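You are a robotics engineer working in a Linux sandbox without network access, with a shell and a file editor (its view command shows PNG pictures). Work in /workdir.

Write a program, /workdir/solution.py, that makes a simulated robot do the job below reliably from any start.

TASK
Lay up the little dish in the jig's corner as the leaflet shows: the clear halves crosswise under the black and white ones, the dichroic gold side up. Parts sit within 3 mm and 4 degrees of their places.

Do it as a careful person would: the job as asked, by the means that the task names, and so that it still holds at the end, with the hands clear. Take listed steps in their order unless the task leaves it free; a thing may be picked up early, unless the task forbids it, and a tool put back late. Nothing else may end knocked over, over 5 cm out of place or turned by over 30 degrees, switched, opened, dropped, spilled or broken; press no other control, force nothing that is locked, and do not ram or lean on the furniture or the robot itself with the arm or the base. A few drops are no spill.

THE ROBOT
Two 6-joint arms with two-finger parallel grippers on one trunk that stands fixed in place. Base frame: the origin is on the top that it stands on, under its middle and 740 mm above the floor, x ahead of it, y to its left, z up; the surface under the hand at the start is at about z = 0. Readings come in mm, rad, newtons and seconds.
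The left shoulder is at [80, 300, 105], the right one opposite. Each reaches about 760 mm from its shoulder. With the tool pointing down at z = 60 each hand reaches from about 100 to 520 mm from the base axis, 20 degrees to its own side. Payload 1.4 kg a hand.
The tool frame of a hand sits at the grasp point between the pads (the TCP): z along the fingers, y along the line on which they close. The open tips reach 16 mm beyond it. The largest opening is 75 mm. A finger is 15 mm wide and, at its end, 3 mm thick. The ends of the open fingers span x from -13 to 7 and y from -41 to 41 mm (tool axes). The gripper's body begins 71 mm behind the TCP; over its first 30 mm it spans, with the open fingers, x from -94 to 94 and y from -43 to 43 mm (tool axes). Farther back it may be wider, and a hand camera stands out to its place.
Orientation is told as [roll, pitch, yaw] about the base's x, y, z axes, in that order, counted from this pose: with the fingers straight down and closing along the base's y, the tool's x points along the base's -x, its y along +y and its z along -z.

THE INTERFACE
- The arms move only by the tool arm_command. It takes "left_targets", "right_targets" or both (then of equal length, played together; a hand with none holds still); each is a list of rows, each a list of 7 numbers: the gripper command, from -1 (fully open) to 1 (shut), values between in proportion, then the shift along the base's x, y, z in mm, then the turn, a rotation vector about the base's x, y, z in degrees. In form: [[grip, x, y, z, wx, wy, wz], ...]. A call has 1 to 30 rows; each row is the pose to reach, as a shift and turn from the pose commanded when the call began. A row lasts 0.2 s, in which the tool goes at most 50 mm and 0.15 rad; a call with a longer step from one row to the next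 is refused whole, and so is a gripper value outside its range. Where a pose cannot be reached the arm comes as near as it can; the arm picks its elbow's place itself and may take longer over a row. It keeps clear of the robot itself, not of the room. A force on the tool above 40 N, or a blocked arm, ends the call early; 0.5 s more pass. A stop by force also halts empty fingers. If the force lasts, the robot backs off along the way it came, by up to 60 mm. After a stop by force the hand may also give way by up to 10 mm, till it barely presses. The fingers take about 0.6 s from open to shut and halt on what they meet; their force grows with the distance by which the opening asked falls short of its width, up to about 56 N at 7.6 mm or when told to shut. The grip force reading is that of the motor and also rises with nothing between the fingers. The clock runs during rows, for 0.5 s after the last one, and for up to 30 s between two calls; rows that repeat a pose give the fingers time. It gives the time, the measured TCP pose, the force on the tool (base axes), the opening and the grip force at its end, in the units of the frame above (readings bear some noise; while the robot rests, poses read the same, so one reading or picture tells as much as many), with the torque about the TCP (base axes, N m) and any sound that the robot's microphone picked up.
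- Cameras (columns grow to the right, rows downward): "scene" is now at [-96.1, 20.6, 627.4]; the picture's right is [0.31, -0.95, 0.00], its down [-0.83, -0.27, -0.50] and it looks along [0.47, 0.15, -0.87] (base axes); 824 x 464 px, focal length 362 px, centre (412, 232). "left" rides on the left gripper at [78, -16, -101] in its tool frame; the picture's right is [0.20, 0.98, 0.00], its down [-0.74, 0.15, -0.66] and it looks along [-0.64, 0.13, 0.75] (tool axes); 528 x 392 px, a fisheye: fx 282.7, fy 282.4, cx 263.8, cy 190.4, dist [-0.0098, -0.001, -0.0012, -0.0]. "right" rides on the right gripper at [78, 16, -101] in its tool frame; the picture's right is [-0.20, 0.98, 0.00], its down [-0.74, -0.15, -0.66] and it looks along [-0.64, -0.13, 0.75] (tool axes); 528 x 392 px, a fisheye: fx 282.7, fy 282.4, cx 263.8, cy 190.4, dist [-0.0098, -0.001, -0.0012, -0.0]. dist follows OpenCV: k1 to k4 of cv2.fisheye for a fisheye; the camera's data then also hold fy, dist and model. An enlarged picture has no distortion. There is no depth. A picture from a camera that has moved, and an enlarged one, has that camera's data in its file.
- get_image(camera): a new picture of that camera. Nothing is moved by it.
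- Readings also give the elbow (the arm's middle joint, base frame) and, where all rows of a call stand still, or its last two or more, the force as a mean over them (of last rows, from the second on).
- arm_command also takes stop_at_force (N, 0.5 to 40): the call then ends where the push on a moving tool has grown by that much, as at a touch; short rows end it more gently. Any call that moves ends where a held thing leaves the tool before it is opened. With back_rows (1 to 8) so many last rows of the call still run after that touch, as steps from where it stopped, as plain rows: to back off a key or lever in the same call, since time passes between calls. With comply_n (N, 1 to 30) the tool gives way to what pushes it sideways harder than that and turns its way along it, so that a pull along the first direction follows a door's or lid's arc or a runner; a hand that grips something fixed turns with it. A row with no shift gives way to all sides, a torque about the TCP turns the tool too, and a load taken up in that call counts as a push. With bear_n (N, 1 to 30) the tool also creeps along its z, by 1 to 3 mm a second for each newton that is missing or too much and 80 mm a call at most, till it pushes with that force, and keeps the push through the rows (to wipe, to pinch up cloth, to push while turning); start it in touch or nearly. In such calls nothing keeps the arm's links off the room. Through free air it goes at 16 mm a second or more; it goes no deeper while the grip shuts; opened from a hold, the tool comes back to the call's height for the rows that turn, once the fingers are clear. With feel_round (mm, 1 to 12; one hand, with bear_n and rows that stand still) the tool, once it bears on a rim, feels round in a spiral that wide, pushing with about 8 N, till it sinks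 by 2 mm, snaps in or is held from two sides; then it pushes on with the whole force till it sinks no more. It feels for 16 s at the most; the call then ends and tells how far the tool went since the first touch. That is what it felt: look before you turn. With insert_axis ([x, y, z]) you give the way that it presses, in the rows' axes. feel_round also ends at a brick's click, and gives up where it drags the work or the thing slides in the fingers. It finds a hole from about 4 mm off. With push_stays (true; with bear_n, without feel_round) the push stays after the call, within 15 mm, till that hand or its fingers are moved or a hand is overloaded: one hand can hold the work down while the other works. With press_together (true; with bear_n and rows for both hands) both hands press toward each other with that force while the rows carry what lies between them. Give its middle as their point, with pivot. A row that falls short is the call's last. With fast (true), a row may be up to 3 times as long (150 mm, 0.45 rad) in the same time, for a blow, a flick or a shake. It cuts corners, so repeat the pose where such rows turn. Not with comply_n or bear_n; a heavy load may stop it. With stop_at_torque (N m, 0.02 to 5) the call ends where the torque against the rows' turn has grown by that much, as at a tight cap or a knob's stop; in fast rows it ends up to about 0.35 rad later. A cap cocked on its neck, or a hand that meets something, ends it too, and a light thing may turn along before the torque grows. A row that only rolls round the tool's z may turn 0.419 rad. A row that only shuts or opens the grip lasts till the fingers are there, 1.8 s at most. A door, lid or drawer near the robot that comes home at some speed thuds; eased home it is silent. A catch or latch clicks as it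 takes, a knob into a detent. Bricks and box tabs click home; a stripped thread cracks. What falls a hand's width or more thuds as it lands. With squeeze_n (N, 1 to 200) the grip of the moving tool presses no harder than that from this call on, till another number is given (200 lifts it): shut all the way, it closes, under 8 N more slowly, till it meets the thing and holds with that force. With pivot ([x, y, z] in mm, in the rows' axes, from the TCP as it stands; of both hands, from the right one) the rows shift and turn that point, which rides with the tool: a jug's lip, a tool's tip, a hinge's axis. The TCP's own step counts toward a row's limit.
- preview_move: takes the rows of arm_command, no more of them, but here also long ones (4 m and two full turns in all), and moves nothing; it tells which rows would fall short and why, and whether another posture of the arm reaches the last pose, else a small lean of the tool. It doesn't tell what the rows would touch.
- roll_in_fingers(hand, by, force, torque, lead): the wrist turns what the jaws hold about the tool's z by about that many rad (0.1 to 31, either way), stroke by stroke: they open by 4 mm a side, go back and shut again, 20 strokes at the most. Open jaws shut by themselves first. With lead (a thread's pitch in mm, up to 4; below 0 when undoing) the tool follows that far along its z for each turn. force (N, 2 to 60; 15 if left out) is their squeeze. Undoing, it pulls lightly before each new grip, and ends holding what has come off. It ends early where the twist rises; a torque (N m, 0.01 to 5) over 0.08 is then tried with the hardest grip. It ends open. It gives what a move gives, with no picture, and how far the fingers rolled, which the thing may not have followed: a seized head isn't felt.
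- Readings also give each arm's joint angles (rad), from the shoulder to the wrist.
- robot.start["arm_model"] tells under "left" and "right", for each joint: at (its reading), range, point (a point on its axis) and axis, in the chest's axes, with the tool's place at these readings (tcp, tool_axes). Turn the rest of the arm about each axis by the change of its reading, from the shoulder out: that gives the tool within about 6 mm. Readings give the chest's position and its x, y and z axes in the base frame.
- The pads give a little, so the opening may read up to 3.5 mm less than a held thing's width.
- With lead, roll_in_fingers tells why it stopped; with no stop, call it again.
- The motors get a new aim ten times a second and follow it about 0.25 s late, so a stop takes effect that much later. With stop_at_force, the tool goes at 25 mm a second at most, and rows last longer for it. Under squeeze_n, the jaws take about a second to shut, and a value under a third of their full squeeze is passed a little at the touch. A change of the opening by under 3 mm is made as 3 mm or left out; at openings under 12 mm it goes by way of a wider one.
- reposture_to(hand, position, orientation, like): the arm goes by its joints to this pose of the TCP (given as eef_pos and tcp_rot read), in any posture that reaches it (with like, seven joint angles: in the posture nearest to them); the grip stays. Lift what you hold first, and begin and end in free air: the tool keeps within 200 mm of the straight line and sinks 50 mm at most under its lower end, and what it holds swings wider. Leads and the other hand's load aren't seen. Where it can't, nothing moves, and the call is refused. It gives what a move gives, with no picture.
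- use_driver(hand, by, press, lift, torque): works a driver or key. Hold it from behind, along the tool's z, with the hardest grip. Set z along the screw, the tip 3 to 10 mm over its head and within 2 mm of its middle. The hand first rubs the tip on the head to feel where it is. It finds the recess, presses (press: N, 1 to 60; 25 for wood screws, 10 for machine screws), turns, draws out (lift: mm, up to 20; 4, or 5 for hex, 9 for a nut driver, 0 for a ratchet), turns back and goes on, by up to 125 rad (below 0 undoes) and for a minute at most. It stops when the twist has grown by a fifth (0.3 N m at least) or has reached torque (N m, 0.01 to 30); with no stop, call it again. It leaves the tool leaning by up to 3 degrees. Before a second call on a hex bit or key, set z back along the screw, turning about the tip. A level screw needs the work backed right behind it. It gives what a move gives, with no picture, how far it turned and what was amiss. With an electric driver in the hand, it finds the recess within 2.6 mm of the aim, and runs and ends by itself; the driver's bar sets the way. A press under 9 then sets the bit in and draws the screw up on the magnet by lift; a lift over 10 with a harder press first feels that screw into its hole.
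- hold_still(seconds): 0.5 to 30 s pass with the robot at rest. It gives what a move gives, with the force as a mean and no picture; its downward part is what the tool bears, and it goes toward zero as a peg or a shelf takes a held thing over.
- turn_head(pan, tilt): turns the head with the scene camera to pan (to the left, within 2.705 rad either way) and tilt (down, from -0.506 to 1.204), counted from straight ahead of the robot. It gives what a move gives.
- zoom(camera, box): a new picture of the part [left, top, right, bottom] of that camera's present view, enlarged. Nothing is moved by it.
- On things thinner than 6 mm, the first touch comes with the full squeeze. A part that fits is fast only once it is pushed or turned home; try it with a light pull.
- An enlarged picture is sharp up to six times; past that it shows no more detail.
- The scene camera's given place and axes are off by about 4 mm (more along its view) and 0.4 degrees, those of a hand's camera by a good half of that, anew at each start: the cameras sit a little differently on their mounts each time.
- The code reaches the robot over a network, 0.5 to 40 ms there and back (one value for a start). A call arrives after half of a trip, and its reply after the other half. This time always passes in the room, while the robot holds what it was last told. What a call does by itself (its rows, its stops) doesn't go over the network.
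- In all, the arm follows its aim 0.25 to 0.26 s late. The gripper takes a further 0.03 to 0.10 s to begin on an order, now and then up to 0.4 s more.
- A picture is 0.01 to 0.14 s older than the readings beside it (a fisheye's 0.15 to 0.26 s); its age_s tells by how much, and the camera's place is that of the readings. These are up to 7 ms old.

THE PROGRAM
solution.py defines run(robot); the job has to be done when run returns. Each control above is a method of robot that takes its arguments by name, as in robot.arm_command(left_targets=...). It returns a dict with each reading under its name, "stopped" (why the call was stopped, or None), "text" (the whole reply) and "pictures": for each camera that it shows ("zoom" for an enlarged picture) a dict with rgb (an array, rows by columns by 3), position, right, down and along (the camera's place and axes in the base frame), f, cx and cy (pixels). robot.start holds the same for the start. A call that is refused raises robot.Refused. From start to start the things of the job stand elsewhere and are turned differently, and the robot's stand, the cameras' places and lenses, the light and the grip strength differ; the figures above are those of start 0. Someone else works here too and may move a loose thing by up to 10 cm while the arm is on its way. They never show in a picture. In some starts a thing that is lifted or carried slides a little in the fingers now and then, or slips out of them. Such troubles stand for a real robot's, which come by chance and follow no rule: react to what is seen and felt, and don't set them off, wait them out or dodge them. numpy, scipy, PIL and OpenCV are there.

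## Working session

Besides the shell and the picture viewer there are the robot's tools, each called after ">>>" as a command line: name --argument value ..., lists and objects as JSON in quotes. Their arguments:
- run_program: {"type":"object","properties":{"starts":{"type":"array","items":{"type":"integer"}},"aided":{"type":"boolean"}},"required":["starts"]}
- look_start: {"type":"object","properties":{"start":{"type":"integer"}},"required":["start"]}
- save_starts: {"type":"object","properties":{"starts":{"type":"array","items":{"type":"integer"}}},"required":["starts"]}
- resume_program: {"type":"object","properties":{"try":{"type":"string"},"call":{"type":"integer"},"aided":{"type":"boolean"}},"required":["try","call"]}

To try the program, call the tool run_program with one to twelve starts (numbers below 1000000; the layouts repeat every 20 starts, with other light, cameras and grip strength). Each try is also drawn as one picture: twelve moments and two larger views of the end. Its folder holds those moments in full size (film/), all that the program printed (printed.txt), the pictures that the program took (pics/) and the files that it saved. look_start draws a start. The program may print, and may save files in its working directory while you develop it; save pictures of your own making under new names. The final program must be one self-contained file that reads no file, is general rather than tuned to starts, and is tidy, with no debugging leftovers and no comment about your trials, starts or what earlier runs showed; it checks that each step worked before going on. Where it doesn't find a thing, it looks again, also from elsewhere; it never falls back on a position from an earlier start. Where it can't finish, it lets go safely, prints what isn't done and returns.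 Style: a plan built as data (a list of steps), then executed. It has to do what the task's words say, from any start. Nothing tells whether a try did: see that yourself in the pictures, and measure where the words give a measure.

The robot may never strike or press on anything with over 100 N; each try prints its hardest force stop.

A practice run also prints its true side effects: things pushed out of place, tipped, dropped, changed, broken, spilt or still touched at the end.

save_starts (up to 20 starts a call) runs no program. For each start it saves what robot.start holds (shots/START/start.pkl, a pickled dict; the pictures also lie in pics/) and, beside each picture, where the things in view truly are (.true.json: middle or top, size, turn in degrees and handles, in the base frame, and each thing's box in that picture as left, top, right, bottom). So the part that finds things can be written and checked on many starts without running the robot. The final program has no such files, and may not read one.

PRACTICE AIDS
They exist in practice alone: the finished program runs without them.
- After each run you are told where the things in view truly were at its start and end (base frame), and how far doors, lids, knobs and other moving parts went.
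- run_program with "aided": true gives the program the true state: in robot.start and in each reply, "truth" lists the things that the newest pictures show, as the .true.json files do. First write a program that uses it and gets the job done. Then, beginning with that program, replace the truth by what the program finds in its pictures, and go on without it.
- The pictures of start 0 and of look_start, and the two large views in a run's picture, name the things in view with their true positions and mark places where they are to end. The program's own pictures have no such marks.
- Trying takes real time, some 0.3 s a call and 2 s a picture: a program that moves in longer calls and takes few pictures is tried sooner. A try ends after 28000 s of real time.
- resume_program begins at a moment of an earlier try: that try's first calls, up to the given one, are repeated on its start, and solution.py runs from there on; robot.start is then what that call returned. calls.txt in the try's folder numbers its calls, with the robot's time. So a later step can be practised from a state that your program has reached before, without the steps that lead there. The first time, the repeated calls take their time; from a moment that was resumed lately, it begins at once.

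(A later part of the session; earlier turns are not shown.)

```bash
cd /workdir && cat src/60_work.py
```

```text
# ---------------------------------------------------------------- handling the pieces

SQUEEZE = 15.0
FINGER_END = FINGER[0][2]  # a finger's thickness at its end
LEANS = (0, 8, -8, 16, -16)  # leaning the hand about its closing line adds reach
RELEASE_GAP, PUSH_OPENING, PUSH_GAP, OVERTRAVEL = 3.0, 14.0, 4.5, 2.5


def hand_over(frame, lean):
    """The fingertips closing along a frame's y, leaning, with their lowest corner in its x-y plane."""
    lean = np.radians(lean)
    return frame @ pose(turn([0, -lean, 0]) @ TOOL_DOWN, (0, 0, 5 * abs(np.sin(lean))))


def floor_under_fingers(blocks, frame, inner, outer):
    """How far the blocks stand above a frame's x-y plane where the fingers are, inner to outer along its y."""
    points = carry(frame, box_corners((-6, 0, 6), np.outer((-1, 1), np.linspace(inner, outer, 6)).ravel(), (0,)))
    return (height_map(blocks, points) - points[:, 2]).max()


@dataclass
class Grasp:
    """A way to carry a piece: the hand's pose in the piece's frame, and that frame at both ends."""
    arm: Arm
    hand: np.ndarray
    width: float
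    gap: float
    source: np.ndarray
    target: np.ndarray


@dataclass
class Load:
    """A piece in the fingers; held is its pose in the frame of the fingertips."""
    piece: Piece
    held: np.ndarray
    width: float


class Worker:
    def __init__(self, bench):
        self.bench = bench

    # ---- choosing how

    def ease(self, arm, hand):
        """How well an arm reaches a pose and sees its landmark from there; None where it doesn't reach."""
        if norm((hand[:3, 3] - arm.linkage.base)[:2]) > 540:
            return None
        room = min(arm.linkage.room(raised(hand, height)) for height in (0, 45))
        fixture = self.bench.nearest(hand[:3, 3])[0]
        rays = carry(inverse(hand @ arm.mount) @ fixture.pose, fixture.edges[:, :3])
        return (rays[:, 2] > 0.72 * norm(rays)).mean() + 3 * min(room, 0.2) if room > 0.02 else None

    def best(self, arm, options):
        """Of (hand pose, anything) pairs the one that an arm does most easily, after its ease."""
        rated = [(self.ease(arm, hand), hand, extra) for hand, extra in options]
        return max((r for r in rated if r[0] is not None), key=lambda r: r[0], default=None)

    def plan_carry(self, piece, source, target):
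        """The plainest grasp with room for the fingers at both ends (at the source alone without a target), or None."""
        kind, blocks = piece.kind, self.bench.blocks(piece)
        shifts = (0, 15, -15, 30, -30) if kind.is_half else (0, 10, -10) if kind.size[0] > 35 else (0,)
        grips = [(shift, 0, kind.size[1]) for shift in shifts] + [(0, 90, kind.size[0])] * (kind.period == 180 and not kind.is_half)
        turns = [flat(0, 0, angle) for angle in range(0, 360, kind.period)]
        deepest = 3.0 if kind.is_round else 1.3
        for (shift, angle, width), gap_, lean in sorted(product(grips, (8.0, 3.5), LEANS), key=lambda o: (
                abs(o[0][0]) / 6 + o[0][1] / 45 + (8 - o[1]) / 2 + abs(o[2]) / 10)):
            grip = flat(shift, 0, angle)
            ends = []
            for frame, room in ((source, gap_), (source if target is None else target, RELEASE_GAP)):
                floors = [(frame @ T, floor_under_fingers(blocks, frame @ T @ grip, width / 2 + 1.5, width / 2 + room + FINGER_END))
                          for T in turns]
                ends.append([(hand_over(T @ raised(grip, max(floor, 0)), lean), T) for T, floor in floors if floor < deepest])
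            rated = [(arm, *(self.best(arm, end) for end in ends)) for arm in self.bench.arms]
            rated = [r for r in rated if r[1] and r[2]]
            if rated:
                arm, (_, hand, start), (_, _, end) = max(rated, key=lambda r: r[1][0] + r[2][0])
                note("grasp", name=kind.name, side=arm.side, shift=shift, angle=angle, gap=gap_, lean=lean, at=start[:3, 3], to=end[:3, 3])  #DEV
                return Grasp(arm, inverse(start) @ hand, width, gap_, start, end)
        return None

    def plan_by_table(self, piece, target=None):
        """A grasp that takes a piece to the bare table, from where an arm can take it on to target."""
        spots = self.bench.free_spots(piece.kind)
        reach = np.array([norm(spots - arm.linkage.base) for arm in self.bench.arms])
        spots = spots[(reach.min(0) > 200) & ((reach.min(0) if target is None else reach.max(0)) < 440)]
        if target is None:
            spots = spots[norm(spots - piece.pose[:3, 3]) < 300]
        for spot, yaw in product(spots[:40:4], (0, 90)):
            between = flat(*spot[:2], yaw)
            grasp = self.plan_carry(piece, piece.pose, between)
            if grasp and (target is None or self.plan_carry(piece, between, target)):
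                return grasp
        return None

    # ---- moving by sight

    def steer(self, arm, goal, within, low, high, seen=None):
        """Brings the fingertips to goal(), to within so many mm sideways and from low to high in height.

        seen(view) may change the goal after each look."""
        arm.strain, floor = 0.0, 0.0
        for k in range(8):
            arm.go(raised(goal(), floor), 0.9, 2, stride=8)
            view = self.bench.look(arm)
            if seen:
                seen(view)
            off = gap(arm.pose, raised(goal(), floor))
            note("steer", k=k, off=off, strain=arm.strain)  #DEV
            if arm.strain > 5:  # the hand has met something
                floor, off[2] = floor + off[2], 0
                arm.go(raised(arm.pose, arm.strain - 1), tries=1)
                if floor > 2.5:
                    raise Trouble("something is under the fingers")
            if norm(off[:2]) < within * (1 + k / 8) and low < off[2] < high and norm(off[3:]) < 1.2 + k / 8:
                return
        raise Trouble("the hand doesn't come to its place")

    def approach(self, arm, hand, height):
        self.bench.arms[arm is self.bench.arms[0]].park()
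        arm.travel(raised(hand, height))
        return self.bench.look(arm)

    # ---- picking up and laying down

    def pick(self, piece, grasp):
        arm, bench = grasp.arm, self.bench
        piece.pose = grasp.source

        def goal():
            return piece.pose @ grasp.hand

        def measure(view):
            if piece.kind == CLEAR and bench.jig.distance(piece.pose[:3, 3]) < 0:
                return  # among the jig's lines only the head makes it out
            sight = bench.sight(piece, view)
            if not (bench.confirm(piece, sight) or bench.search(piece, sight, piece.pose, 12, 12)):
                raise Trouble(f"the {piece.kind.name} isn't where it was")
            if norm(gap(piece.pose, grasp.source)) > 12:
                raise Trouble(f"the {piece.kind.name} has moved")

        def check(view):
            pro, contra = bench.sight(piece, view).votes(piece.pose)
            if contra > max(pro, 0.3):
                measure(view)

        arm.set_grip(75)
        measure(self.approach(arm, goal(), 50))
        arm.set_grip(min(75, grasp.width + 2 * grasp.gap))
        self.steer(arm, lambda: raised(goal(), 14), 2.5, -3, 3, measure)
        self.steer(arm, goal, 1.2, -1.5, 0.8, check)
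        off = inverse(goal()) @ arm.pose
        arm.set_grip(0, squeeze_n=SQUEEZE)
        arm.set_grip(0)
        note("gripped", name=piece.kind.name, opening=arm.opening, off=off[:3, 3])  #DEV
        if not arm.holds(grasp.width):
            arm.set_grip(min(75, grasp.width + 2 * grasp.gap))
            raise Trouble(f"the fingers missed the {piece.kind.name}")
        arm.load = Load(piece, inverse(grasp.hand @ pose(position=off[:3, 3] * [1, 0, 1])), grasp.width)

    def measure_load(self, arm, view):
        """Sees how the piece sits in the fingers: it can slide along them and swing about their closing line."""
        load = arm.load
        sight, axes = self.bench.sight(load.piece, view), np.kron(np.eye(2), load.held[:3, :3].T)
        swing, twist = (4, 0.5) if load.piece.kind.is_half else (0.01, 0.01) if load.piece.kind.is_round else (1, 1)
        T = sight.fit(arm.pose @ load.held, axes @ spread(4, 0.7, 0.5, 0.3, swing, twist) @ axes.T)
        pro, contra = sight.votes(T)
        note("load", name=load.piece.kind.name, pro=pro, contra=contra, d=gap(inverse(arm.pose) @ T, load.held))  #DEV
        if pro > 0.15 and contra < 0.4 * pro:
            load.held = inverse(arm.pose) @ T

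    def lay(self, grasp):
        arm, load = grasp.arm, grasp.arm.load

        def goal():
            """Neither the piece nor the fingertips quite touch: fingers that rub would drag the glass below."""
            hand = grasp.target @ inverse(load.held)
            ends = carry(hand, finger(load.width, 1, FINGER[:1]) + [0, 0, PAD_OVERHANG])
            return raised(hand, max(0.8, 1.5 + grasp.target[2, 3] - ends[:, 2].min()))

        self.measure_load(arm, self.approach(arm, goal(), 30))
        self.steer(arm, lambda: raised(goal(), 8), 2.5, -3, 3, lambda view: self.measure_load(arm, view))
        self.steer(arm, goal, 1.5 if load.piece.kind.is_half else 0.8, -1.0, 1.1)
        self.release(arm)

    def release(self, arm):
        load, T = arm.load, arm.pose @ arm.load.held
        load.piece.pose = None
        load.piece.pose = load.piece.kind.settled(self.bench.blocks(load.piece), *T[:2, 3], yaw_of(T))
        arm.load = None
        arm.set_grip(max(13, load.width + 2 * RELEASE_GAP))
        note("released", name=load.piece.kind.name, at=(inverse(self.bench.jig.pose) @ T)[:3, 3], tips=arm.pose[2, 3])  #DEV
        arm.go(raised(arm.pose, 14), tries=1, stride=5)

    def carry_piece(self, piece, grasp):
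        self.pick(piece, grasp)
        self.lay(grasp)

    def let_go(self):
        """Sets down what a hand still holds, right where it is, and frees the fingers."""
        for arm in self.bench.arms:
            if arm.load and arm.holds(arm.load.width):
                T, piece = arm.pose @ arm.load.held, arm.load.piece
                resting = piece.kind.settled(self.bench.blocks(piece), *T[:2, 3], yaw_of(T))
                with suppress(Trouble):
                    arm.go(raised(arm.pose, carry(resting, slab(piece.kind.size))[:, 2].max() - T[2, 3]), stride=6)
            if arm.load:
                self.release(arm)

    # ---- pushing

    def plan_push(self, piece, outward):
        """The arm and hand pose for a push on the side of a piece that faces outward, or None."""
        size, T = piece.kind.size, piece.pose
        depth = min(size[k] / 2 / max(abs(T[:3, k] @ outward), 1e-6) for k in (0, 1))
        side = T[:3, 3] + depth * outward
        side[2] = level_of(T, side)
        frame = flat(*(side + (PUSH_GAP + FINGER_END + PUSH_OPENING / 2) * outward)[:2],
                     np.degrees(np.arctan2(outward[1], outward[0])) + 90, side[2])
        floor = floor_under_fingers(self.bench.blocks(piece), frame, PUSH_OPENING / 2, PUSH_OPENING / 2 + FINGER_END + PUSH_GAP - 1.5)
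        for lean in LEANS if floor < 1 else ():
            options = [(hand_over(raised(frame, max(floor, -3) + 1) @ flat(0, 0, angle), lean), None) for angle in (0, 180)]
            rated = [(self.best(arm, options), arm) for arm in self.bench.arms]
            rated = [(best[0] + 0.5 * (not arm.parked), arm, best[1]) for best, arm in rated if best]
            if rated:
                return (*max(rated, key=lambda r: r[0])[1:], side)
        return None

    def push(self, piece, outward, way):
        """Slides a piece against outward by up to way. The hand stands still and one opening finger does the
        pushing, which is far steadier than the arm. Returns whether there was room for the fingers."""
        plan = self.plan_push(piece, outward)
        if plan is None:
            return False
        arm, hand, side = plan
        self.approach(arm, hand, 30)
        arm.set_grip(PUSH_OPENING)
        self.steer(arm, lambda: raised(hand, 9), 2.0, -3, 3)
        self.steer(arm, lambda: hand, 1.5, -1.2, 0.8)
        ahead = (arm.pose[:3, 3] - side) @ outward - FINGER_END
        opening = min(75, 2 * (ahead + way + OVERTRAVEL))
        arm.set_grip(opening)
        note("pushed", name=piece.kind.name, side=arm.side, way=way, tips=arm.pose[2, 3], want=opening, got=arm.opening)  #DEV
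        arm.set_grip(max(PUSH_OPENING, opening - 12))
        arm.go(raised(arm.pose, 14), tries=1, stride=5)
        piece.pose = pose(position=-min(way, opening / 2 - ahead) * outward) @ piece.pose
        return True
```

```bash
cd /workdir && cat src/70_job.py src/55_bench.py
```

```text
# ---------------------------------------------------------------- the job

@dataclass(eq=False)
class Step:
    """A piece and its place in the jig's frame: x, y, yaw and the height of its underside."""
    kind: Kind
    place: tuple
    piece: Piece = None
    tries: int = 0


def make_plan():
    """The leaflet's steps, in its order."""
    base, top, trim = PAPER_TOP, PAPER_TOP + 3, PAPER_TOP + 6
    return [Step(CLEAR, (50, -25, 0, base)), Step(CLEAR, (50, -75, 0, base)),
            Step(BLACK, (25, -50, 90, top)), Step(WHITE, (75, -50, 90, top)),
            Step(BROAD, (25, -14, 0, trim)), Step(SLIM, (25, -88, 0, trim)),
            Step(OBLONG, (25, -41, 0, trim)), Step(SQUARE, (25, -68, 0, trim)),
            Step(PEBBLE, (75, -25, 0, trim)), Step(PEBBLE, (75, -75, 0, trim))]


OUTWARD = np.array([[1.0, 0, 0], [0, -1.0, 0]])  # away from each of the two fences, in the jig's frame
SIDE_ROOM, END_ROOM = 9.0, 6.0  # a half is laid down this far from its place, for the fingers, then pushed home
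MOST_TRIES, MOST_ACTIONS = 12, 60


class Job:
    """Carries out a plan: after every action it looks at the jig and takes up the first step that isn't done."""

    def __init__(self, robot, plan):
        self.plan = plan
        for step in plan:
            step.piece = Piece(step.kind)
        self.bench = Bench(robot, [step.piece for step in plan])
        self.worker = Worker(self.bench)

    def place(self, step):
        return self.bench.jig.pose @ flat(*step.place)

    def error(self, step):
        """The piece's offsets from its place: away from each fence, in height, and in yaw."""
        T = inverse(self.bench.jig.pose) @ step.piece.pose
        shift = T[:3, 3] - flat(*step.place)[:3, 3]
        return OUTWARD @ shift, shift[2], 0 if step.kind.is_round else wrap(yaw_of(T) - step.place[2], step.kind.period)

    def is_level(self, step):
        return step.piece.pose is not None and abs(self.error(step)[1]) < 1.5 and tilt_of(step.piece.pose) < 2.5

    def is_done(self, step):
        if not self.is_level(step):
            return False
        offsets, _, yaw = self.error(step)
        return norm(offsets) < (2.0 if step.tries < 4 else 2.6) and abs(yaw) < (2.6 if step.tries < 4 else 3.5)

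    def can_slide_home(self, step):
        if not (step.kind.is_half and self.is_level(step)):
            return False
        offsets, _, yaw = self.error(step)
        return offsets.min() > -2 and offsets.max() < 65 and abs(yaw) < 15

    def share_out(self):
        """Of two like pieces, the earlier step gets the one that is nearer to being in place."""
        for first, second in combinations(self.plan, 2):
            if first.kind == second.kind and not self.is_done(first):
                costs = []
                for _ in range(2):
                    known = first.piece.pose is not None
                    costs.append((not known, not self.can_slide_home(first), known and norm(self.error(first)[0])))
                    first.piece, second.piece = second.piece, first.piece
                if costs[1] < costs[0] and not (self.is_done(second) and not second.kind.is_half):
                    first.piece, second.piece = second.piece, first.piece

    def slide_home(self, step):
        """Pushes a half into the corner: sideways, by way of its neighbour if that is laid, then lengthwise."""
        sideways = int(step.place[2] == 0)
        outer = [s for s in self.plan if s.place[3] == step.place[3] and self.can_slide_home(s)][-1]
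        for pushed, axis in ((outer, sideways), (step, 1 - sideways)):
            outward = self.bench.jig.pose[:3, :3] @ OUTWARD[axis]
            self.worker.push(pushed.piece, outward, max(0, self.error(pushed)[0][axis]))
            offsets, _, yaw = self.error(pushed)
            if offsets[axis] < 1:
                pushed.piece.pose = pushed.piece.pose @ flat(0, 0, -yaw)

    def landing(self, step):
        """Where a piece is laid down."""
        room = ((END_ROOM, SIDE_ROOM) if step.place[2] == 0 else (SIDE_ROOM, END_ROOM)) if step.kind.is_half else (0, 0)
        return self.bench.jig.pose @ pose(position=np.array(room) @ OUTWARD) @ flat(*step.place)

    def obstacle(self, step):
        """A piece that has to go before this step's piece can be carried to its place, or None."""
        later = [s.piece for s in self.plan[self.plan.index(step) + 1:] if s.piece.pose is not None]
        grown = np.add(step.kind.size[:2], (4, 14) if step.kind.is_half else 2)
        spots = carry(self.landing(step), footprint(*grown, 3))
        found = next((piece for piece in later if height_map([piece.block], spots).max() > step.place[3] + 1), step.piece)
        for _ in self.plan:
            found = next((piece for piece in self.bench.others(found) if piece.lies_on(found)), found)
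        return None if found is step.piece else found

    def advance(self, step):
        """Does the next thing that brings a step's piece nearer to its place."""
        worker, piece = self.worker, step.piece
        if piece.pose is None:
            self.bench.locate(piece)
            if piece.pose is None:
                step.tries += MOST_TRIES // 2
                raise Trouble(f"the {step.kind.name} can't be found")
        elif self.can_slide_home(step):
            self.slide_home(step)
        else:
            obstacle, target = self.obstacle(step), self.landing(step)
            if obstacle:
                piece, grasp = obstacle, worker.plan_by_table(obstacle)
            else:
                grasp = worker.plan_carry(piece, piece.pose, target) or worker.plan_by_table(piece, target)
            if grasp is None:
                raise Trouble(f"there is no way to take the {piece.kind.name}")
            worker.carry_piece(piece, grasp)

    def recover(self, piece):
        self.worker.let_go()
        self.bench.survey()
        self.bench.locate(piece)

    def undone(self):
        return [step for step in self.plan if not (self.bench.fixtures and self.is_done(step))]

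    def execute(self):
        self.bench.survey()
        self.bench.take_stock()
        troubled = None
        for _ in range(MOST_ACTIONS):
            step = None
            try:
                if troubled:
                    self.recover(troubled.piece)
                troubled = None
                self.bench.inspect()
                self.share_out()
                step = next(iter(self.undone()), None)
                note("state", errors=[(s.kind.name[:3], *np.round(self.error(s)[0], 1).tolist(), round(float(self.error(s)[2]), 1)) for s in self.plan if s.piece.pose is not None and norm(self.error(s)[0]) < 40])  #DEV
                if step is None or step.tries >= MOST_TRIES:
                    return
                step.tries += 1
                self.advance(step)
            except Trouble as trouble:
                print(f"Starting over with this step: {trouble}.")
                note("TROUBLE", why=str(trouble))  #DEV
                troubled = step or troubled or self.plan[0]

    def finish(self):
        for action in (self.worker.let_go, *(arm.park for arm in self.bench.arms)):
            with suppress(Trouble):
                action()


def run(robot):
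    job = Job(robot, make_plan())
    try:
        job.execute()
    except Trouble as trouble:
        print(f"Stopping: {trouble}.")
    job.finish()
    undone = job.undone()
    print("Not in place: " + ", ".join(step.kind.name for step in undone) + "." if undone else "The dish is laid up.")
# ---------------------------------------------------------------- what is known of the table

class Bench:
    """The arms, the fixtures and the pieces, kept up to date by looking."""

    def __init__(self, robot, pieces):
        self.robot, self.pieces = robot, pieces
        self.arms = [Arm(robot, side) for side in ("left", "right")]
        self.fixtures, self.overview, self.blank, self.head_error = [], None, None, np.zeros(6)

    @property
    def jig(self):
        return self.fixtures[0]

    def nearest(self, point):
        return sorted(self.fixtures, key=lambda fixture: fixture.distance(point))

    def others(self, piece):
        return [other for other in self.pieces if other is not piece and other.pose is not None]

    def blocks(self, piece=None, bearing=False):
        """Everything but the piece itself; with bearing, also without what lies on it."""
        others = [other for other in self.others(piece) if not (bearing and piece.pose is not None and other.lies_on(piece))]
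        return [block for fixture in self.fixtures for block in fixture.blocks()] + [other.block for other in others]

    def park(self, bearing=PARK_BEARING):
        for arm in self.arms:
            arm.park(bearing)

    def look(self, arm):
        """A hand camera's view, with the arm's pose corrected by it."""
        load = arm.load and arm.load.piece
        cover = [other.body(1) for other in self.others(load) if norm(other.pose[:3, 3] - arm.pose[:3, 3]) < 300]
        if load:
            cover.append(carry(arm.pose @ arm.load.held, slab(load.kind.size, 4)))
        return arm.look(self.nearest(arm.pose[:3, 3])[:2], cover)

    def head_view(self, centre, half):
        self.park()
        view = zoom_on(self.robot, self.overview, centre + box_corners((-half, half), (-half, half), (0,)))
        view.pose = moved(view.pose, self.head_error)
        return view

    def hand_view(self, centre, half):
        """A view from the hand on that side, high enough to show about half to each side of centre."""
        arm = min(self.arms, key=lambda a: norm(a.linkage.base - centre))
        out = centre - arm.linkage.base
        bearing = flat(*arm.linkage.base[:2], np.degrees(np.arctan2(out[1], out[0])))
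        self.arms[arm is self.arms[0]].park()
        arm.set_grip(75)
        arm.travel(bearing @ pointing_down(np.clip(norm(out[:2]), 200, 420), 0, half, 0))
        return self.look(arm)

    def jig_view(self):
        """A close view of the jig from the head, its camera's pose corrected by the jig's edges."""
        view = self.head_view(self.jig.centre, 100)
        bare = view.without(view.covered([piece.body(1) for piece in self.others(None)], 4))
        step, _, count, _ = self.jig.match(bare, lambda v: inverse(self.jig.pose) @ moved(view.pose, v),
                                           spread([4] * 3, [0.4] * 3), (8, 4, 3, 3), slack=1.6)
        if count < 60:
            raise Trouble("the jig isn't where it was")
        centre, corrected = self.jig.centre, moved(view.pose, step)
        if self.blank is None or norm(view.pixels(centre, corrected) - view.pixels(centre)) > view.scale(centre):
            view.pose, self.head_error = corrected, self.head_error + step
        note("jig_view", step=step, count=count, pose=view.pose)  #DEV
        return view

    def survey(self):
        """Finds the jig and the rests, or finds them again; moves the arms and the head where some are hidden."""
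        (pan, tilt), found, now, home = self.robot.start["head pan, tilt"], [], 0, None
        for swing, bearing in product((0, 0.4, -0.4, -0.8), (PARK_BEARING, -30, 55)):
            self.park(bearing)
            if swing != now:
                self.robot.turn_head(pan=pan + swing, tilt=tilt)
            now, view = swing, View(self.robot.get_image(camera="scene")["pictures"]["scene"])
            found += find_fixtures(self.robot, view, found)
            if home is None and any(fixture.name == "jig" for fixture in found):
                home, self.overview = swing, view
            if len(found) == 3:
                break
        if home is None:
            raise Trouble("the jig can't be seen")
        if home != now:
            self.robot.turn_head(pan=pan + home, tilt=tilt)
        for fixture in sorted(found, key=lambda f: f.name):
            self._adopt(fixture)

    def _adopt(self, new):
        """Adds a fixture, or moves the known one, with what lies on it, to where it now is."""
        known = [f for f in self.fixtures if f.name == new.name and norm(f.centre - new.centre) < 130]
        if not known:
            self.fixtures.append(new)
            return
        old = min(known, key=lambda f: norm(f.centre - new.centre))
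        turned = wrap(yaw_of(new.pose) - yaw_of(old.pose), 180)
        if norm(old.centre - new.centre) > 3 or abs(turned) > 1.5:
            change = flat(*new.pose[:2, 3], yaw_of(old.pose) + turned) @ inverse(old.pose)
            for piece in self.others(None):
                if old.distance(piece.pose[:3, 3]) < 0:
                    piece.pose = change @ piece.pose
            old.pose = change @ old.pose

    def take_stock(self):
        """Finds the pieces where they are laid out, and so the ribs under them."""
        self.blank = self.jig_view()
        self.sweep(self.pieces, self._rest_views(self.head_view) + self._rest_views(self.hand_view))
        for rest in self.fixtures[1:]:
            rest.ribs = [(inverse(rest.pose) @ where, size) for piece in self.others(None)
                         if rest.distance(piece.pose[:3, 3]) < 0 for where, size in piece.kind.ribs_under(piece.pose)]

    def sight(self, piece, view, blank=None):
        return Sight(view, piece.kind, self.fixtures, self.others(piece), blank)

    def confirm(self, piece, sight):
        """Whether the piece shows where it is thought to be; its pose is then measured anew."""
        T = sight.fit_resting(self.blocks(piece, True), piece.pose)
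        pro, contra = sight.votes(T)
        if piece.kind == CLEAR:  # so little of it may show that the fit goes astray
            kept = sight.votes(piece.pose)
            if kept[0] - 2 * kept[1] + 0.05 > pro - 2 * contra:
                T, (pro, contra) = piece.pose, kept
        note("confirm", name=piece.kind.name, pro=pro, contra=contra, d=gap(T, piece.pose), pose=T)  #DEV
        shows = pro > 0.05 and contra < (0.2 if piece.kind == CLEAR else 0.08) * pro
        piece.pose = T if shows else piece.pose
        return shows

    def search(self, piece, sight, near, radius, turns=90):
        """Whether the piece shows within radius of near; its pose is then set."""
        twins = [other.pose for other in self.others(piece) if other.kind == piece.kind]
        found = [T for T in sight.find(self.blocks(piece, True), near, radius, turns) if all(norm(gap(T, twin)[:2]) > 10 for twin in twins)]
        if not found:
            return False
        T, (pro, contra) = found[0], sight.votes(found[0])
        note("search", name=piece.kind.name, radius=radius, pro=pro, contra=contra, at=T[:3, 3], yaw=yaw_of(T), tilt=tilt_of(T), pose=T)  #DEV
        shows = pro > 0.42 and contra < (0.55 if piece.kind == CLEAR else 0.3) * pro
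        if sight.blank and abs(T[2, 3] - PAPER_TOP) < 1:  # in the corner, the fences and its twin hide most sides
            shows = shows or pro > max(0.07, 5 * contra)
        piece.pose = T if shows else piece.pose
        return shows

    def _rest_views(self, viewer):
        ends = [carry(rest.pose, (x, 0, RIB_TOP)) for rest in self.fixtures[1:] for x in (-62, 62)]
        return [(viewer, end, 90) for end in sorted(ends, key=lambda p: -abs(p[1]))]

    def sweep(self, pieces, views):
        """Looks for pieces in one view (viewer, centre, half its width) after the other, till all are found."""
        missing = sorted(pieces, key=lambda piece: piece.kind == CLEAR)
        for viewer, centre, half in views:
            with suppress(Trouble):
                view = missing and viewer(centre, half)
                missing = [p for p in missing if not self.search(p, self.sight(p, view), pose(position=centre), half - 5)]
        for piece in missing:
            piece.pose = None

    def locate(self, piece):
        """Looks for a piece where it was last, then all over the table, with the head and with a hand."""
        last = (self.jig.centre if piece.pose is None else piece.pose[:3, 3]) * [1, 1, 0] + [0, 0, 14]
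        spots = sorted(box_corners((190, 360, 500), range(-595, 596, 170), (14,)), key=lambda p: norm(p - last))
        tiles = [(self.head_view, spot, 130) for spot in spots]
        self.sweep([piece], [(self.head_view, last, 90), *tiles[:4], (self.hand_view, last, 110), *tiles[4:],
                             *self._rest_views(self.hand_view)])

    def inspect(self):
        """Looks at the jig and measures the pieces in it, the upper ones first."""
        view = self.jig_view()
        for piece in sorted(self.others(None), key=lambda p: -p.pose[2, 3]):
            if self.jig.distance(piece.pose[:3, 3]) < 0:
                sight = self.sight(piece, view, self.blank)
                if piece.kind == CLEAR and any(other.lies_on(piece) for other in self.others(piece)):
                    if sight.votes(piece.pose)[1] < 0.2:  # too little of it shows to measure it
                        continue
                if not (self.confirm(piece, sight) or self.search(piece, sight, piece.pose, 110)):
                    self.locate(piece)

    def free_spots(self, kind):
        """Places on the bare table near a fixture with room for a piece and the fingers, the roomiest first."""
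        self.park()
        view, grain = View(self.robot.get_image(camera="scene")["pictures"]["scene"]), 4.0
        rgb, seen = view.top_view(view.rgb, flat(300, 0), (200, 500), grain)
        room = grain * cv2.distanceTransform(np.pad((blueness(rgb) > 0.07) & seen, 1).astype(np.uint8), cv2.DIST_L2, 5)[1:-1, 1:-1]
        cells = np.argwhere(room[::3, ::3] > np.hypot(*kind.size[:2]) / 2 + 20) * 3
        spots = np.column_stack([cells[:, ::-1] * grain + (100, -500), np.zeros(len(cells))])
        off = np.min([fixture.distance(spots) for fixture in self.fixtures], 0)
        return spots[np.argsort(np.abs(off - kind.size[0] / 2 - 45))]
```

```bash
cd /workdir && cat src/50_pieces.py src/20_fixtures.py
```

```text
# ---------------------------------------------------------------- the pieces and how they look

NEUTRAL = np.array([1.30, 1.116, 0.69], np.float32)  # grey, in units of the blue table's colour
GRAIN = 0.7  # mm between the samples across a piece's edge
SLOPES = np.array(sorted(product(np.sinh(np.linspace(-2.4, 2.4, 41)) / 7, repeat=2), key=lambda s: np.hypot(*s)))


def slab(size, grow=0.0):
    """The corners of a box that stands on its frame's x-y plane."""
    x, y = size[0] / 2 + grow, size[1] / 2 + grow
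    return box_corners((-x, x), (-y, y), (0, size[2]))


def footprint(length, width, spacing=5.0):
    """Points that cover a rectangle."""
    return box_corners(*(np.linspace(-v / 2, v / 2, int(v / spacing) + 2) for v in (length, width)), (0,))


def tilt_of(T):
    return np.degrees(np.arccos(min(1.0, abs(T[2, 2]))))


def level_of(T, points):
    """The heights of a pose's x-y plane at points."""
    return T[2, 3] - (points[..., :2] - T[:2, 3]) @ T[:2, 2] / T[2, 2]


def height_map(blocks, points):
    """The height of the uppermost block at each point; the table is at zero."""
    heights = np.zeros(points.shape[:-1])
    for where, size in blocks:
        top = level_of(where, points) + size[2]
        local = carry(inverse(where), np.concatenate([points[..., :2], top[..., None]], -1))
        heights = np.maximum(heights, top * (np.abs(local[..., :2]) < np.array(size[:2]) / 2).all(-1))
    return heights


@dataclass(frozen=True)
class Kind:
    """A sort of piece. Its frame has the origin in the middle of the underside and x along its length."""
    name: str
    size: tuple
    stuff: str

    @property
    def is_half(self):
        return self.size[0] > 75

    @property
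    def is_round(self):
        return self.stuff == "turquoise"

    @property
    def period(self):
        """After how many degrees of turn it looks the same."""
        return 45 if self.is_round else 90 if self.size[0] == self.size[1] else 180

    @property
    def shape(self):
        """The corners of the part whose outline shows best."""
        radius, thickness = self.size[0] / 2, self.size[2]
        if self.is_round:  # a dome on a low foot
            rings = [(0, 0.9)] + [(2 + (thickness - 2) * np.sin(a), np.cos(a)) for a in np.linspace(0, 1.35, 6)]
            return np.array([p[:3] for z, share in rings for p in around((0, 0, z), radius * share, 16)])
        heights = {"black": (0, 1), "clear": (0.5,)}.get(self.stuff, (1,))
        return box_corners((-radius, radius), (-self.size[1] / 2, self.size[1] / 2), np.multiply(heights, thickness))

    def ribs_under(self, T):
        """The ribs that bear it where it was laid out on a rest."""
        length, width, _ = self.size
        spots, size = (((-30, 30), (8, 30)) if self.is_half else ((-10, 10), (7, 16)) if length > 35
                       else ((0,), (length - 3, width - 3)))
        return [(flat(*T[:2, 3], yaw_of(T), MAT_TOP) @ flat(x, 0), (*size, RIB_TOP - MAT_TOP)) for x in spots]

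    def settled(self, blocks, x, y, yaw):
        """The pose in which it comes to rest on the blocks: the one that leaves its middle lowest."""
        whole = footprint(2, 2) if self.is_round else footprint(self.size[0] - 4, self.size[1] - 4, 4)
        slopes, slope = SLOPES[:1] if self.is_round else SLOPES, np.zeros(2)
        for _ in range(2):
            points = whole / np.hypot(1, [*slope, 0])
            heights = (height_map(blocks, carry(flat(x, y, yaw), points)) - slopes @ points[:, :2].T).max(1).round(1)
            slope = slopes[heights.argmin()]
            if norm(slope) < 0.15:
                break
        return flat(x, y, yaw, heights.min()) @ pose(turn(np.arctan([slope[1], -slope[0], 0])))


def brightness(view):
    return np.log(blur(2 * view.rgb[..., 0] + view.rgb[..., 1], 0.6) + 15)


class Sight:
    """What a view shows of one kind of piece: an image that rises inward across the piece's outline."""

    def __init__(self, view, kind, fixtures, others=(), blank=None):
        self.kind, self.view, self.blank = kind, view, blank if kind.stuff == "clear" else None
        table = blueness(blur(view.rgb, 2)) > 0.07
        light = np.median(view.rgb[table], 0) * NEUTRAL if table.sum() > 200 else view.rgb.mean()
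        r, g, b = np.moveaxis(blur(view.rgb, 0.6) / light, 2, 0)
        grey, pale, gold, green = (r + g + b) / 3, np.minimum(r, b), (g - b) / (g + 0.15), (g - r) / (g + 0.15)
        # The image, its rise at the outline, half the samples that the rise takes, and where the stuff may be.
        self.image, self.rise, self.way, self.stuff = {
            "clear": (brightness(view), 0.03, 2, grey > 0),
            "black": (-np.log(grey + 0.05), 0.2, 3, grey < 0.56),
            "white": (np.log(pale + 0.05), 0.13, 3, (pale > 0.7) & (r < 1.12 * b)),
            "gold": (gold, 0.25, 2, gold > 0.38),
            "turquoise": (green, 0.2, 3, green > 0.26)}[kind.stuff]
        self.span = 8.0 if kind.stuff == "clear" else 4.0 if kind.is_half else 1.0  # mm along the edge to average
        self.ground = table | view.covered([carry(f.pose, box_corners(*zip(f.low[0], f.high[0]))) for f in fixtures], 5)
        if kind.is_half:
            self.stuff |= view.covered([other.body() for other in others if not other.kind.is_half], 2)
        if kind.stuff == "clear":
            self._leave_out_clutter(fixtures, others)
        else:
            self.view = view.without(view.covered([other.body() for other in others if other.kind.stuff == kind.stuff], 1))

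    def _leave_out_clutter(self, fixtures, others):
        """Clear glass is faint: takes away blank, a view of the empty jig, and masks all other edges."""
        view, blank = self.view, self.blank
        if blank:
            spots = view.on_level(view.rays(np.dstack(np.indices(view.free.shape)[::-1])), PAPER_TOP)
            self.image = self.image - sample(brightness(blank), blank.pixels(spots))
        scale = view.scale(min((f.centre for f in fixtures), key=lambda c: norm(c - view.pose[:3, 3])))
        kernel = np.ones((2 * int(scale) + 1,) * 2, np.uint8)
        steps = np.hypot(*np.gradient(blur(cv2.morphologyEx(self.image, cv2.MORPH_CLOSE, kernel), 0.4 * scale)))
        mask = cv2.dilate((steps * scale > 0.17).astype(np.uint8), kernel)
        rim = np.array(round_rectangle(*self.kind.shape[[0, -1]], self.kind.size[2] / 2))
        known = [(f.pose, f.edges if blank else np.vstack([f.edges, f.marks])) for f in fixtures]
        for where, edges in known + [(other.pose, rim) for other in others if other.kind == self.kind]:
            ends = np.stack([view.pixels(carry(where, edges[:, :3] + k * edges[:, 3:])) for k in (-1.5, 1.5)], 1)
            cv2.polylines(mask, list(np.clip(ends, -5000, 5000).round().astype(np.int32)), False, 1, int(3.5 * scale))
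        self.view = view.without((mask > 0) | view.covered([other.body() for other in others if other.kind != self.kind], 4))

    def _strength(self, v, way):
        """How much of an edge there is at each sample of rows that run inward; from one up it is beyond doubt."""
        def at(k):
            return np.roll(v, -k, 1)

        if self.kind.stuff != "clear":
            return (at(way) - at(-way)) / self.rise * np.sqrt(self.way / way)
        # Glass shows as a thin dark line or a slight, sharp step; a shadow's slope is neither.
        line = (at(2) + at(-2)) / 2 - v
        step = at(2) - at(-2) - np.maximum(at(5) - at(2), at(-2) - at(-5))
        return np.maximum(line, 0.7 * step) / self.rise

    def guesses(self, frame, radius, yaws):
        """Poses in the x-y plane of frame, within radius, whose sides have the most edges near them."""
        half = radius + np.hypot(*self.kind.size[:2]) / 2 + 6
        (image, seen), (stuff, _) = (self.view.top_view(v.astype(np.float32), frame, (half, half), GRAIN) for v in (self.image, self.stuff))
        layers, n = np.dstack([image, seen, stuff]).astype(np.float32), len(image)
        cells = [int(round(v / GRAIN)) for v in self.kind.size[:2]]
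        slack, span, scores = 2 if cells[1] > 20 else 1, int(self.span / GRAIN) * 2 + 1, []
        for yaw in yaws:
            M = cv2.getRotationMatrix2D((n // 2, n // 2), yaw, 1)
            image, seen, stuff = cv2.split(cv2.warpAffine(layers, M, (n, n)))
            total = 0
            for quarter in range(4):  # each side in turn, as the left one
                depth, length = cells[::-1] if quarter % 2 else cells
                free = cv2.blur(np.ascontiguousarray(np.rot90(seen, quarter)), (3, span)) > 0.7
                strength = self._strength(cv2.blur(np.ascontiguousarray(np.rot90(image, quarter)), (1, span)), self.way)
                votes = cv2.dilate(ramp(strength, 0.6, 1) * free, np.ones((1, 2 * slack + 1)))
                votes = cv2.blur(votes - 0.4 * free * (1 - votes), (1, length))
                total = total + np.rot90(np.roll(votes, depth // 2, 1), -quarter) * length / (2 * sum(cells))
            total = blur(total.astype(np.float32), slack) - 2 * ramp(cv2.blur((1 - stuff) * seen, tuple(cells)), 0.4, 0.9)
            scores.append(cv2.warpAffine(total, M, (n, n), flags=cv2.WARP_INVERSE_MAP | cv2.INTER_LINEAR))
        outside = np.hypot(*grid(half, GRAIN, 0)) > radius
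        return [T for T, score in peaks(np.array(scores) - 9 * outside, yaws, frame, GRAIN, 8, 4) if score > 0.05]

    def _within(self, T):
        """Pixels on the top of a piece at T."""
        px = self.view.pixels(carry(raised(T, 0.8 * self.kind.size[2]), 0.65 * footprint(*self.kind.size[:2], 3)))
        return px[self.view.shows(px)]

    def _across(self, T, reach, way):
        """Points of the outline at T, their inward normals, and pixels, edge strengths and visibility along those."""
        points, outward = outline(self.view, carry(T, self.kind.shape), spacing=2.5 if self.kind.is_half else 1.0)
        px, scale, n = self.view.pixels(points), self.view.scale(T[:3, 3]), int(reach / GRAIN) + 1
        offsets = np.arange(-n - 5, n + 6) * GRAIN * scale
        v = profiles(self.image, px, -outward, offsets, self.span * scale)
        within = self._within(T)
        if self.kind.stuff != "clear" and len(within):  # only a rise to the piece's own level is its edge
            level = np.median(sample(self.image, within[None]))
            v = np.clip(v, level - 2.5 * self.rise, level)
        seen = profiles(self.view.free.astype(np.float32), px, -outward, offsets, self.span * scale) > 0.7
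        seen &= self.view.shows(px)[:, None] | (np.abs(px - self.view.centre) < self.view.centre - 4).all(1)[:, None]
        seen &= np.roll(seen, 1, 1) & np.roll(seen, -1, 1)
        seen[:, :5] = seen[:, -5:] = False
        return points, px, -outward, offsets[5:-5], (self._strength(v, way) * seen)[:, 5:-5], seen[:, 5:-5]

    def fit(self, T, prior, reaches=(6, 4, 2.5, 1.5)):
        """The pose near T whose outline lies on the picture's edges; prior is the doubt about T in its own axes."""
        x = np.zeros(6)
        for reach in reaches:
            points, px, inward, offsets, strength, _ = self._across(T @ nudge(x), reach, 1)
            offset, _, height = strongest(np.minimum(strength, 1 + 0.2 * strength), offsets, offsets[-1])
            points, found, ok = carry(inverse(T @ nudge(x)), points), px + offset[:, None] * inward, height > 0.7
            x = robust_fit(lambda v: ((self.view.pixels(carry(T @ nudge(v), points)) - found) * inward).sum(1)[ok],
                           prior, offsets[-1] / 6, x, 3)[0]
        return T @ nudge(x)

    def votes(self, T):
        """The shares of the outline that speak for and against a piece at T; the rest is hidden."""
        _, px, inward, offsets, strength, seen = self._across(T, 6, self.way)
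        middle = len(offsets) // 2
        votes, seen = ramp(strength[:, middle - 1:middle + 2].max(1), 0.6, 1), seen[:, middle]
        for mask, spots in ((self.stuff, self._within(T)), (self.ground, (px + 1.3 * offsets[0] * inward)[seen])):
            if len(spots) and sample(mask.astype(np.float32), spots[None]).mean() < 0.45:
                return 0.0, 1.0
        return (votes * seen).mean(), ((1 - votes) * seen).mean()

    def fit_resting(self, blocks, T):
        """Like fit, for a piece that lies on the blocks about where T is."""
        for _ in range(2):
            resting = self.kind.settled(blocks, *T[:2, 3], yaw_of(T))
            resting[:2, 3] = self.view.on_level(T[:3, 3] - self.view.pose[:3, 3], resting[2, 3])[:2]
            lean = 0.2 + min(tilt_of(resting) / 5, 3)
            T = self.fit(resting, spread(5, 5, lean / 2, lean, lean, 0.01 if self.kind.is_round else 6))
            if norm(gap(T, resting)[:2]) < 1.5 or tilt_of(resting) < 1:
                break
        return T

    def find(self, blocks, near, radius, turns):
        """Poses within radius and turns (degrees) of near in which the piece may lie, the likeliest first."""
        kind, starts, middle = self.kind, [], self.kind.shape[:, 2].mean()
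        turns = 0 if kind.is_round else min(turns, kind.period / 2)
        for guess in self.guesses(flat(*near[:2, 3], yaw_of(near), near[2, 3] + middle), radius, np.arange(-turns, turns + 1, 3.0)):
            ray, heights = guess[:3, 3] - self.view.pose[:3, 3], range(27, -1, -3)
            options = [kind.settled(blocks, *self.view.on_level(ray, z + middle)[:2], yaw_of(guess)) for z in heights]
            options = [raised(T, z - T[2, 3]) for T, z in zip(options, heights) if abs(T[2, 3] - z) <= 2]
            if kind.is_half:  # a leaning one has another outline than the guess
                options.append(self.fit(raised(guess, -middle), spread(10, 10, 6, 20, 20, 8), (14, 10, 7, 5, 3)))
            for T in options:
                if all(norm(gap(T, other)) > 3.5 for other in starts):
                    starts.append(T)
        found = [self.fit_resting(blocks, T) for T in starts]
        return sorted(found, key=lambda T: np.dot(self.votes(T), (-1, 0.5)) - 0.002 * T[2, 3] + 0.005 * tilt_of(T))


@dataclass(eq=False)
class Piece:
    kind: Kind
    pose: np.ndarray = None

    def body(self, grow=0.0):
        return carry(self.pose, slab(self.kind.size, grow))

    @property
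    def block(self):
        return self.pose, self.kind.size

    def lies_on(self, other):
        points = carry(self.pose, footprint(self.kind.size[0] - 4, self.kind.size[1] - 4))
        under = height_map([other.block], points)
        return (under > 0).any() and np.median((points[:, 2] - under)[under > 0]) > -1.6


CLEAR, BLACK, WHITE = (Kind(stuff + " half", (100, 50, 3), stuff) for stuff in ("clear", "black", "white"))
BROAD, SLIM = Kind("broad bar", (42, 12, 3), "gold"), Kind("slim bar", (42, 6, 3), "gold")
OBLONG, SQUARE = Kind("oblong", (27, 21, 3), "gold"), Kind("square", (14, 14, 3), "gold")
PEBBLE = Kind("pebble", (16, 16, 9), "turquoise")
# ---------------------------------------------------------------- the jig and the rests

# Red less blue of each stuff, roughly: it tells which way an edge between two of them rises.
TABLE, WOOD, PAPER, METAL, MAT = -70, 75, 45, 0, 1
PAPER_TOP, FENCE_TOP, MAT_TOP, RIB_TOP = 12.0, 17.4, 12.0, 19.0
REST_BOXES = [((-135, -62, 0.5), (135, 62, MAT_TOP - 0.2), WOOD), ((-130, -57, MAT_TOP - 0.2), (130, 57, MAT_TOP), MAT)]
# The jig's origin is the fence's inner corner; x runs along one fence, -y along the other.
JIG_BOXES = [((-24.6, -142.5, 0.5), (142.5, 24.6, PAPER_TOP - 0.2), WOOD),
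             ((0, -140, PAPER_TOP - 0.2), (140, 0, PAPER_TOP), PAPER),
             ((-21.7, 0, PAPER_TOP - 0.2), (120.5, 21.7, FENCE_TOP), METAL),
             ((-21.7, -120.5, PAPER_TOP - 0.2), (0, 0, FENCE_TOP), METAL)]
JIG_LINES = [((100.8, 0), (100.8, -100.8)), ((0, -100.8), (100.8, -100.8))]
JIG_SCREWS = [(-10.6, 10.6, 17.9), (105.5, 10.6, 17.9), (-10.6, -105.5, 17.9), (132.5, 12.7, 12.3), (-12.7, -132.5, 12.3)]
SCREW_RADIUS = 2.9


def along(a, b, z, spacing=3.0):
    """Points on a level line, each followed by the line's direction."""
    a, b = np.array(a, float), np.array(b, float)
    n = max(2, int(norm(b - a) / spacing))
    return [(*(a + (b - a) * (k + 0.5) / n), z, *((b - a) / norm(b - a)), 0) for k in range(n)]


def around(centre, radius, n):
    """Points on a level circle, each followed by the circle's direction."""
    angles = np.arange(n) * 2 * np.pi / n
    return [(*(centre + radius * np.array([c, s, 0])), -s, c, 0) for c, s in zip(np.cos(angles), np.sin(angles))]


def round_rectangle(low, high, z, spacing=3.0):
    ring = [low[:2], (high[0], low[1]), high[:2], (low[0], high[1]), low[:2]]
    return [p for a, b in zip(ring, ring[1:]) for p in along(a, b, z, spacing)]


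JIG_MARKS = ([p for a, b in JIG_LINES for p in along(a, b, PAPER_TOP)]
             + [p for screw in JIG_SCREWS for p in around(screw, SCREW_RADIUS, 12)])


class Fixture:
    """The jig or a rest: boxes whose edges are matched to a picture."""

    def __init__(self, name, boxes, where, marks=()):
        self.name, self.pose = name, where
        self.low, self.high, self.stuff = (np.array(v, float) for v in zip(*boxes))
        self.edges = np.array([p for low, high in zip(self.low, self.high)
                               for z in (high[2], low[2])[:1 if high[2] - low[2] < 1 else 2]
                               for p in round_rectangle(low, high, z)])
        self.marks = np.reshape(marks, (-1, 6))
        # Blocks that bear the pieces (pose and size). Till the pieces show where the ribs are, one stands for all.
        self.ribs = [(flat(0, 0, z=MAT_TOP), (260, 114, RIB_TOP - MAT_TOP))] if name == "rest" else []

    @property
    def centre(self):
        return carry(self.pose, (self.low[0] + self.high[0]) / 2)

    def distance(self, point):
        """How far a point is outside the outline, seen from above; negative inside."""
        p = carry(inverse(self.pose), point)[..., :2]
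        return np.maximum(self.low[0, :2] - p, p - self.high[0, :2]).max(-1)

    def blocks(self):
        """All its boxes, each as the pose of the underside's middle and a size."""
        boxes = [(flat(*(low + high)[:2] / 2, z=low[2]), high - low) for low, high in zip(self.low, self.high)]
        return [(self.pose @ where, size) for where, size in boxes + self.ribs]

    def _cast(self, origin, rays):
        rays = np.where(np.abs(rays) < 1e-9, 1e-9, rays)[:, None]
        a, b = (self.low - origin) / rays, (self.high - origin) / rays
        enter, leave = np.minimum(a, b).max(-1), np.maximum(a, b).min(-1)
        depth = np.where((enter <= leave) & (enter > 0), enter, np.inf)
        return np.where(np.isfinite(depth.min(1)), self.stuff[depth.argmin(1)], TABLE), depth.min(1)

    def _edges(self, view, camera, outline_only):
        """The edge points that a camera at this pose (in the fixture's frame) should see."""
        px, normals = edge_normals(view, self.edges, camera)
        keep = view.shows(px, 4)
        points, px, normals = self.edges[keep, :3], px[keep], normals[keep]
        eye = camera[:3, 3]
        far_a, a, b, far_b = (self._cast(eye, view.rays(px + k * normals, camera))[0] for k in (-2.5, -0.2, 0.2, 2.5))
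        reach, step = norm(points - eye), b - a
        keep = (self._cast(eye, (points - eye) / reach[:, None])[1] > reach - 0.3) & (np.abs(step) > 25)
        keep &= np.maximum(np.abs(far_a - a), np.abs(far_b - b)) <= 0.3 * np.abs(step)
        if outline_only:
            keep &= (a == TABLE) | (b == TABLE)
        return points[keep], px[keep], normals[keep] * np.sign(step[keep])[:, None], np.abs(step[keep])

    def match(self, view, camera_at, prior, reaches, slack=0.8):
        """Fits the unknowns of camera_at(unknowns), the camera's pose in the fixture's frame.

        Returns them, their covariance and how many of the expected edge points agree (count, share)."""
        warmth = blur(view.rgb[..., 0] - view.rgb[..., 2], 0.7)
        lightness = blur(view.rgb.mean(2), 0.5)
        off_table = -300 * ramp(blueness(blur(view.rgb, 1)), 0.04, 0.12).astype(np.float32)
        x = np.zeros(len(prior))
        for reach in reaches:
            coarse = reach > 5
            points, px, normals, step = self._edges(view, camera_at(x), coarse)
            if len(points) < 12:
                return x, prior, 0, 0.0
            found, ok = find_edges(off_table if coarse else warmth, px, normals, reach, step * (0.45 if coarse else 0.1))
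            points, found, normals, expected = points[ok], found[ok], normals[ok], len(px)
            if len(self.marks) and not coarse:
                px, across = edge_normals(view, self.marks, camera_at(x))
                dark, ok = find_edges(lightness, px, across, reach, 3, lines=True)
                ok &= view.shows(px)
                points, found, normals = (np.vstack([a, b[ok]]) for a, b in
                                          ((points, self.marks[:, :3]), (found, dark), (normals, across)))
                expected += ok.sum()
            x, misses, covariance = robust_fit(
                lambda v: ((view.pixels(points, camera_at(v)) - found) * normals).sum(1), prior, reach / 8, x)
        count = int((np.abs(misses) < slack).sum())
        return x, covariance, count, count / expected
```

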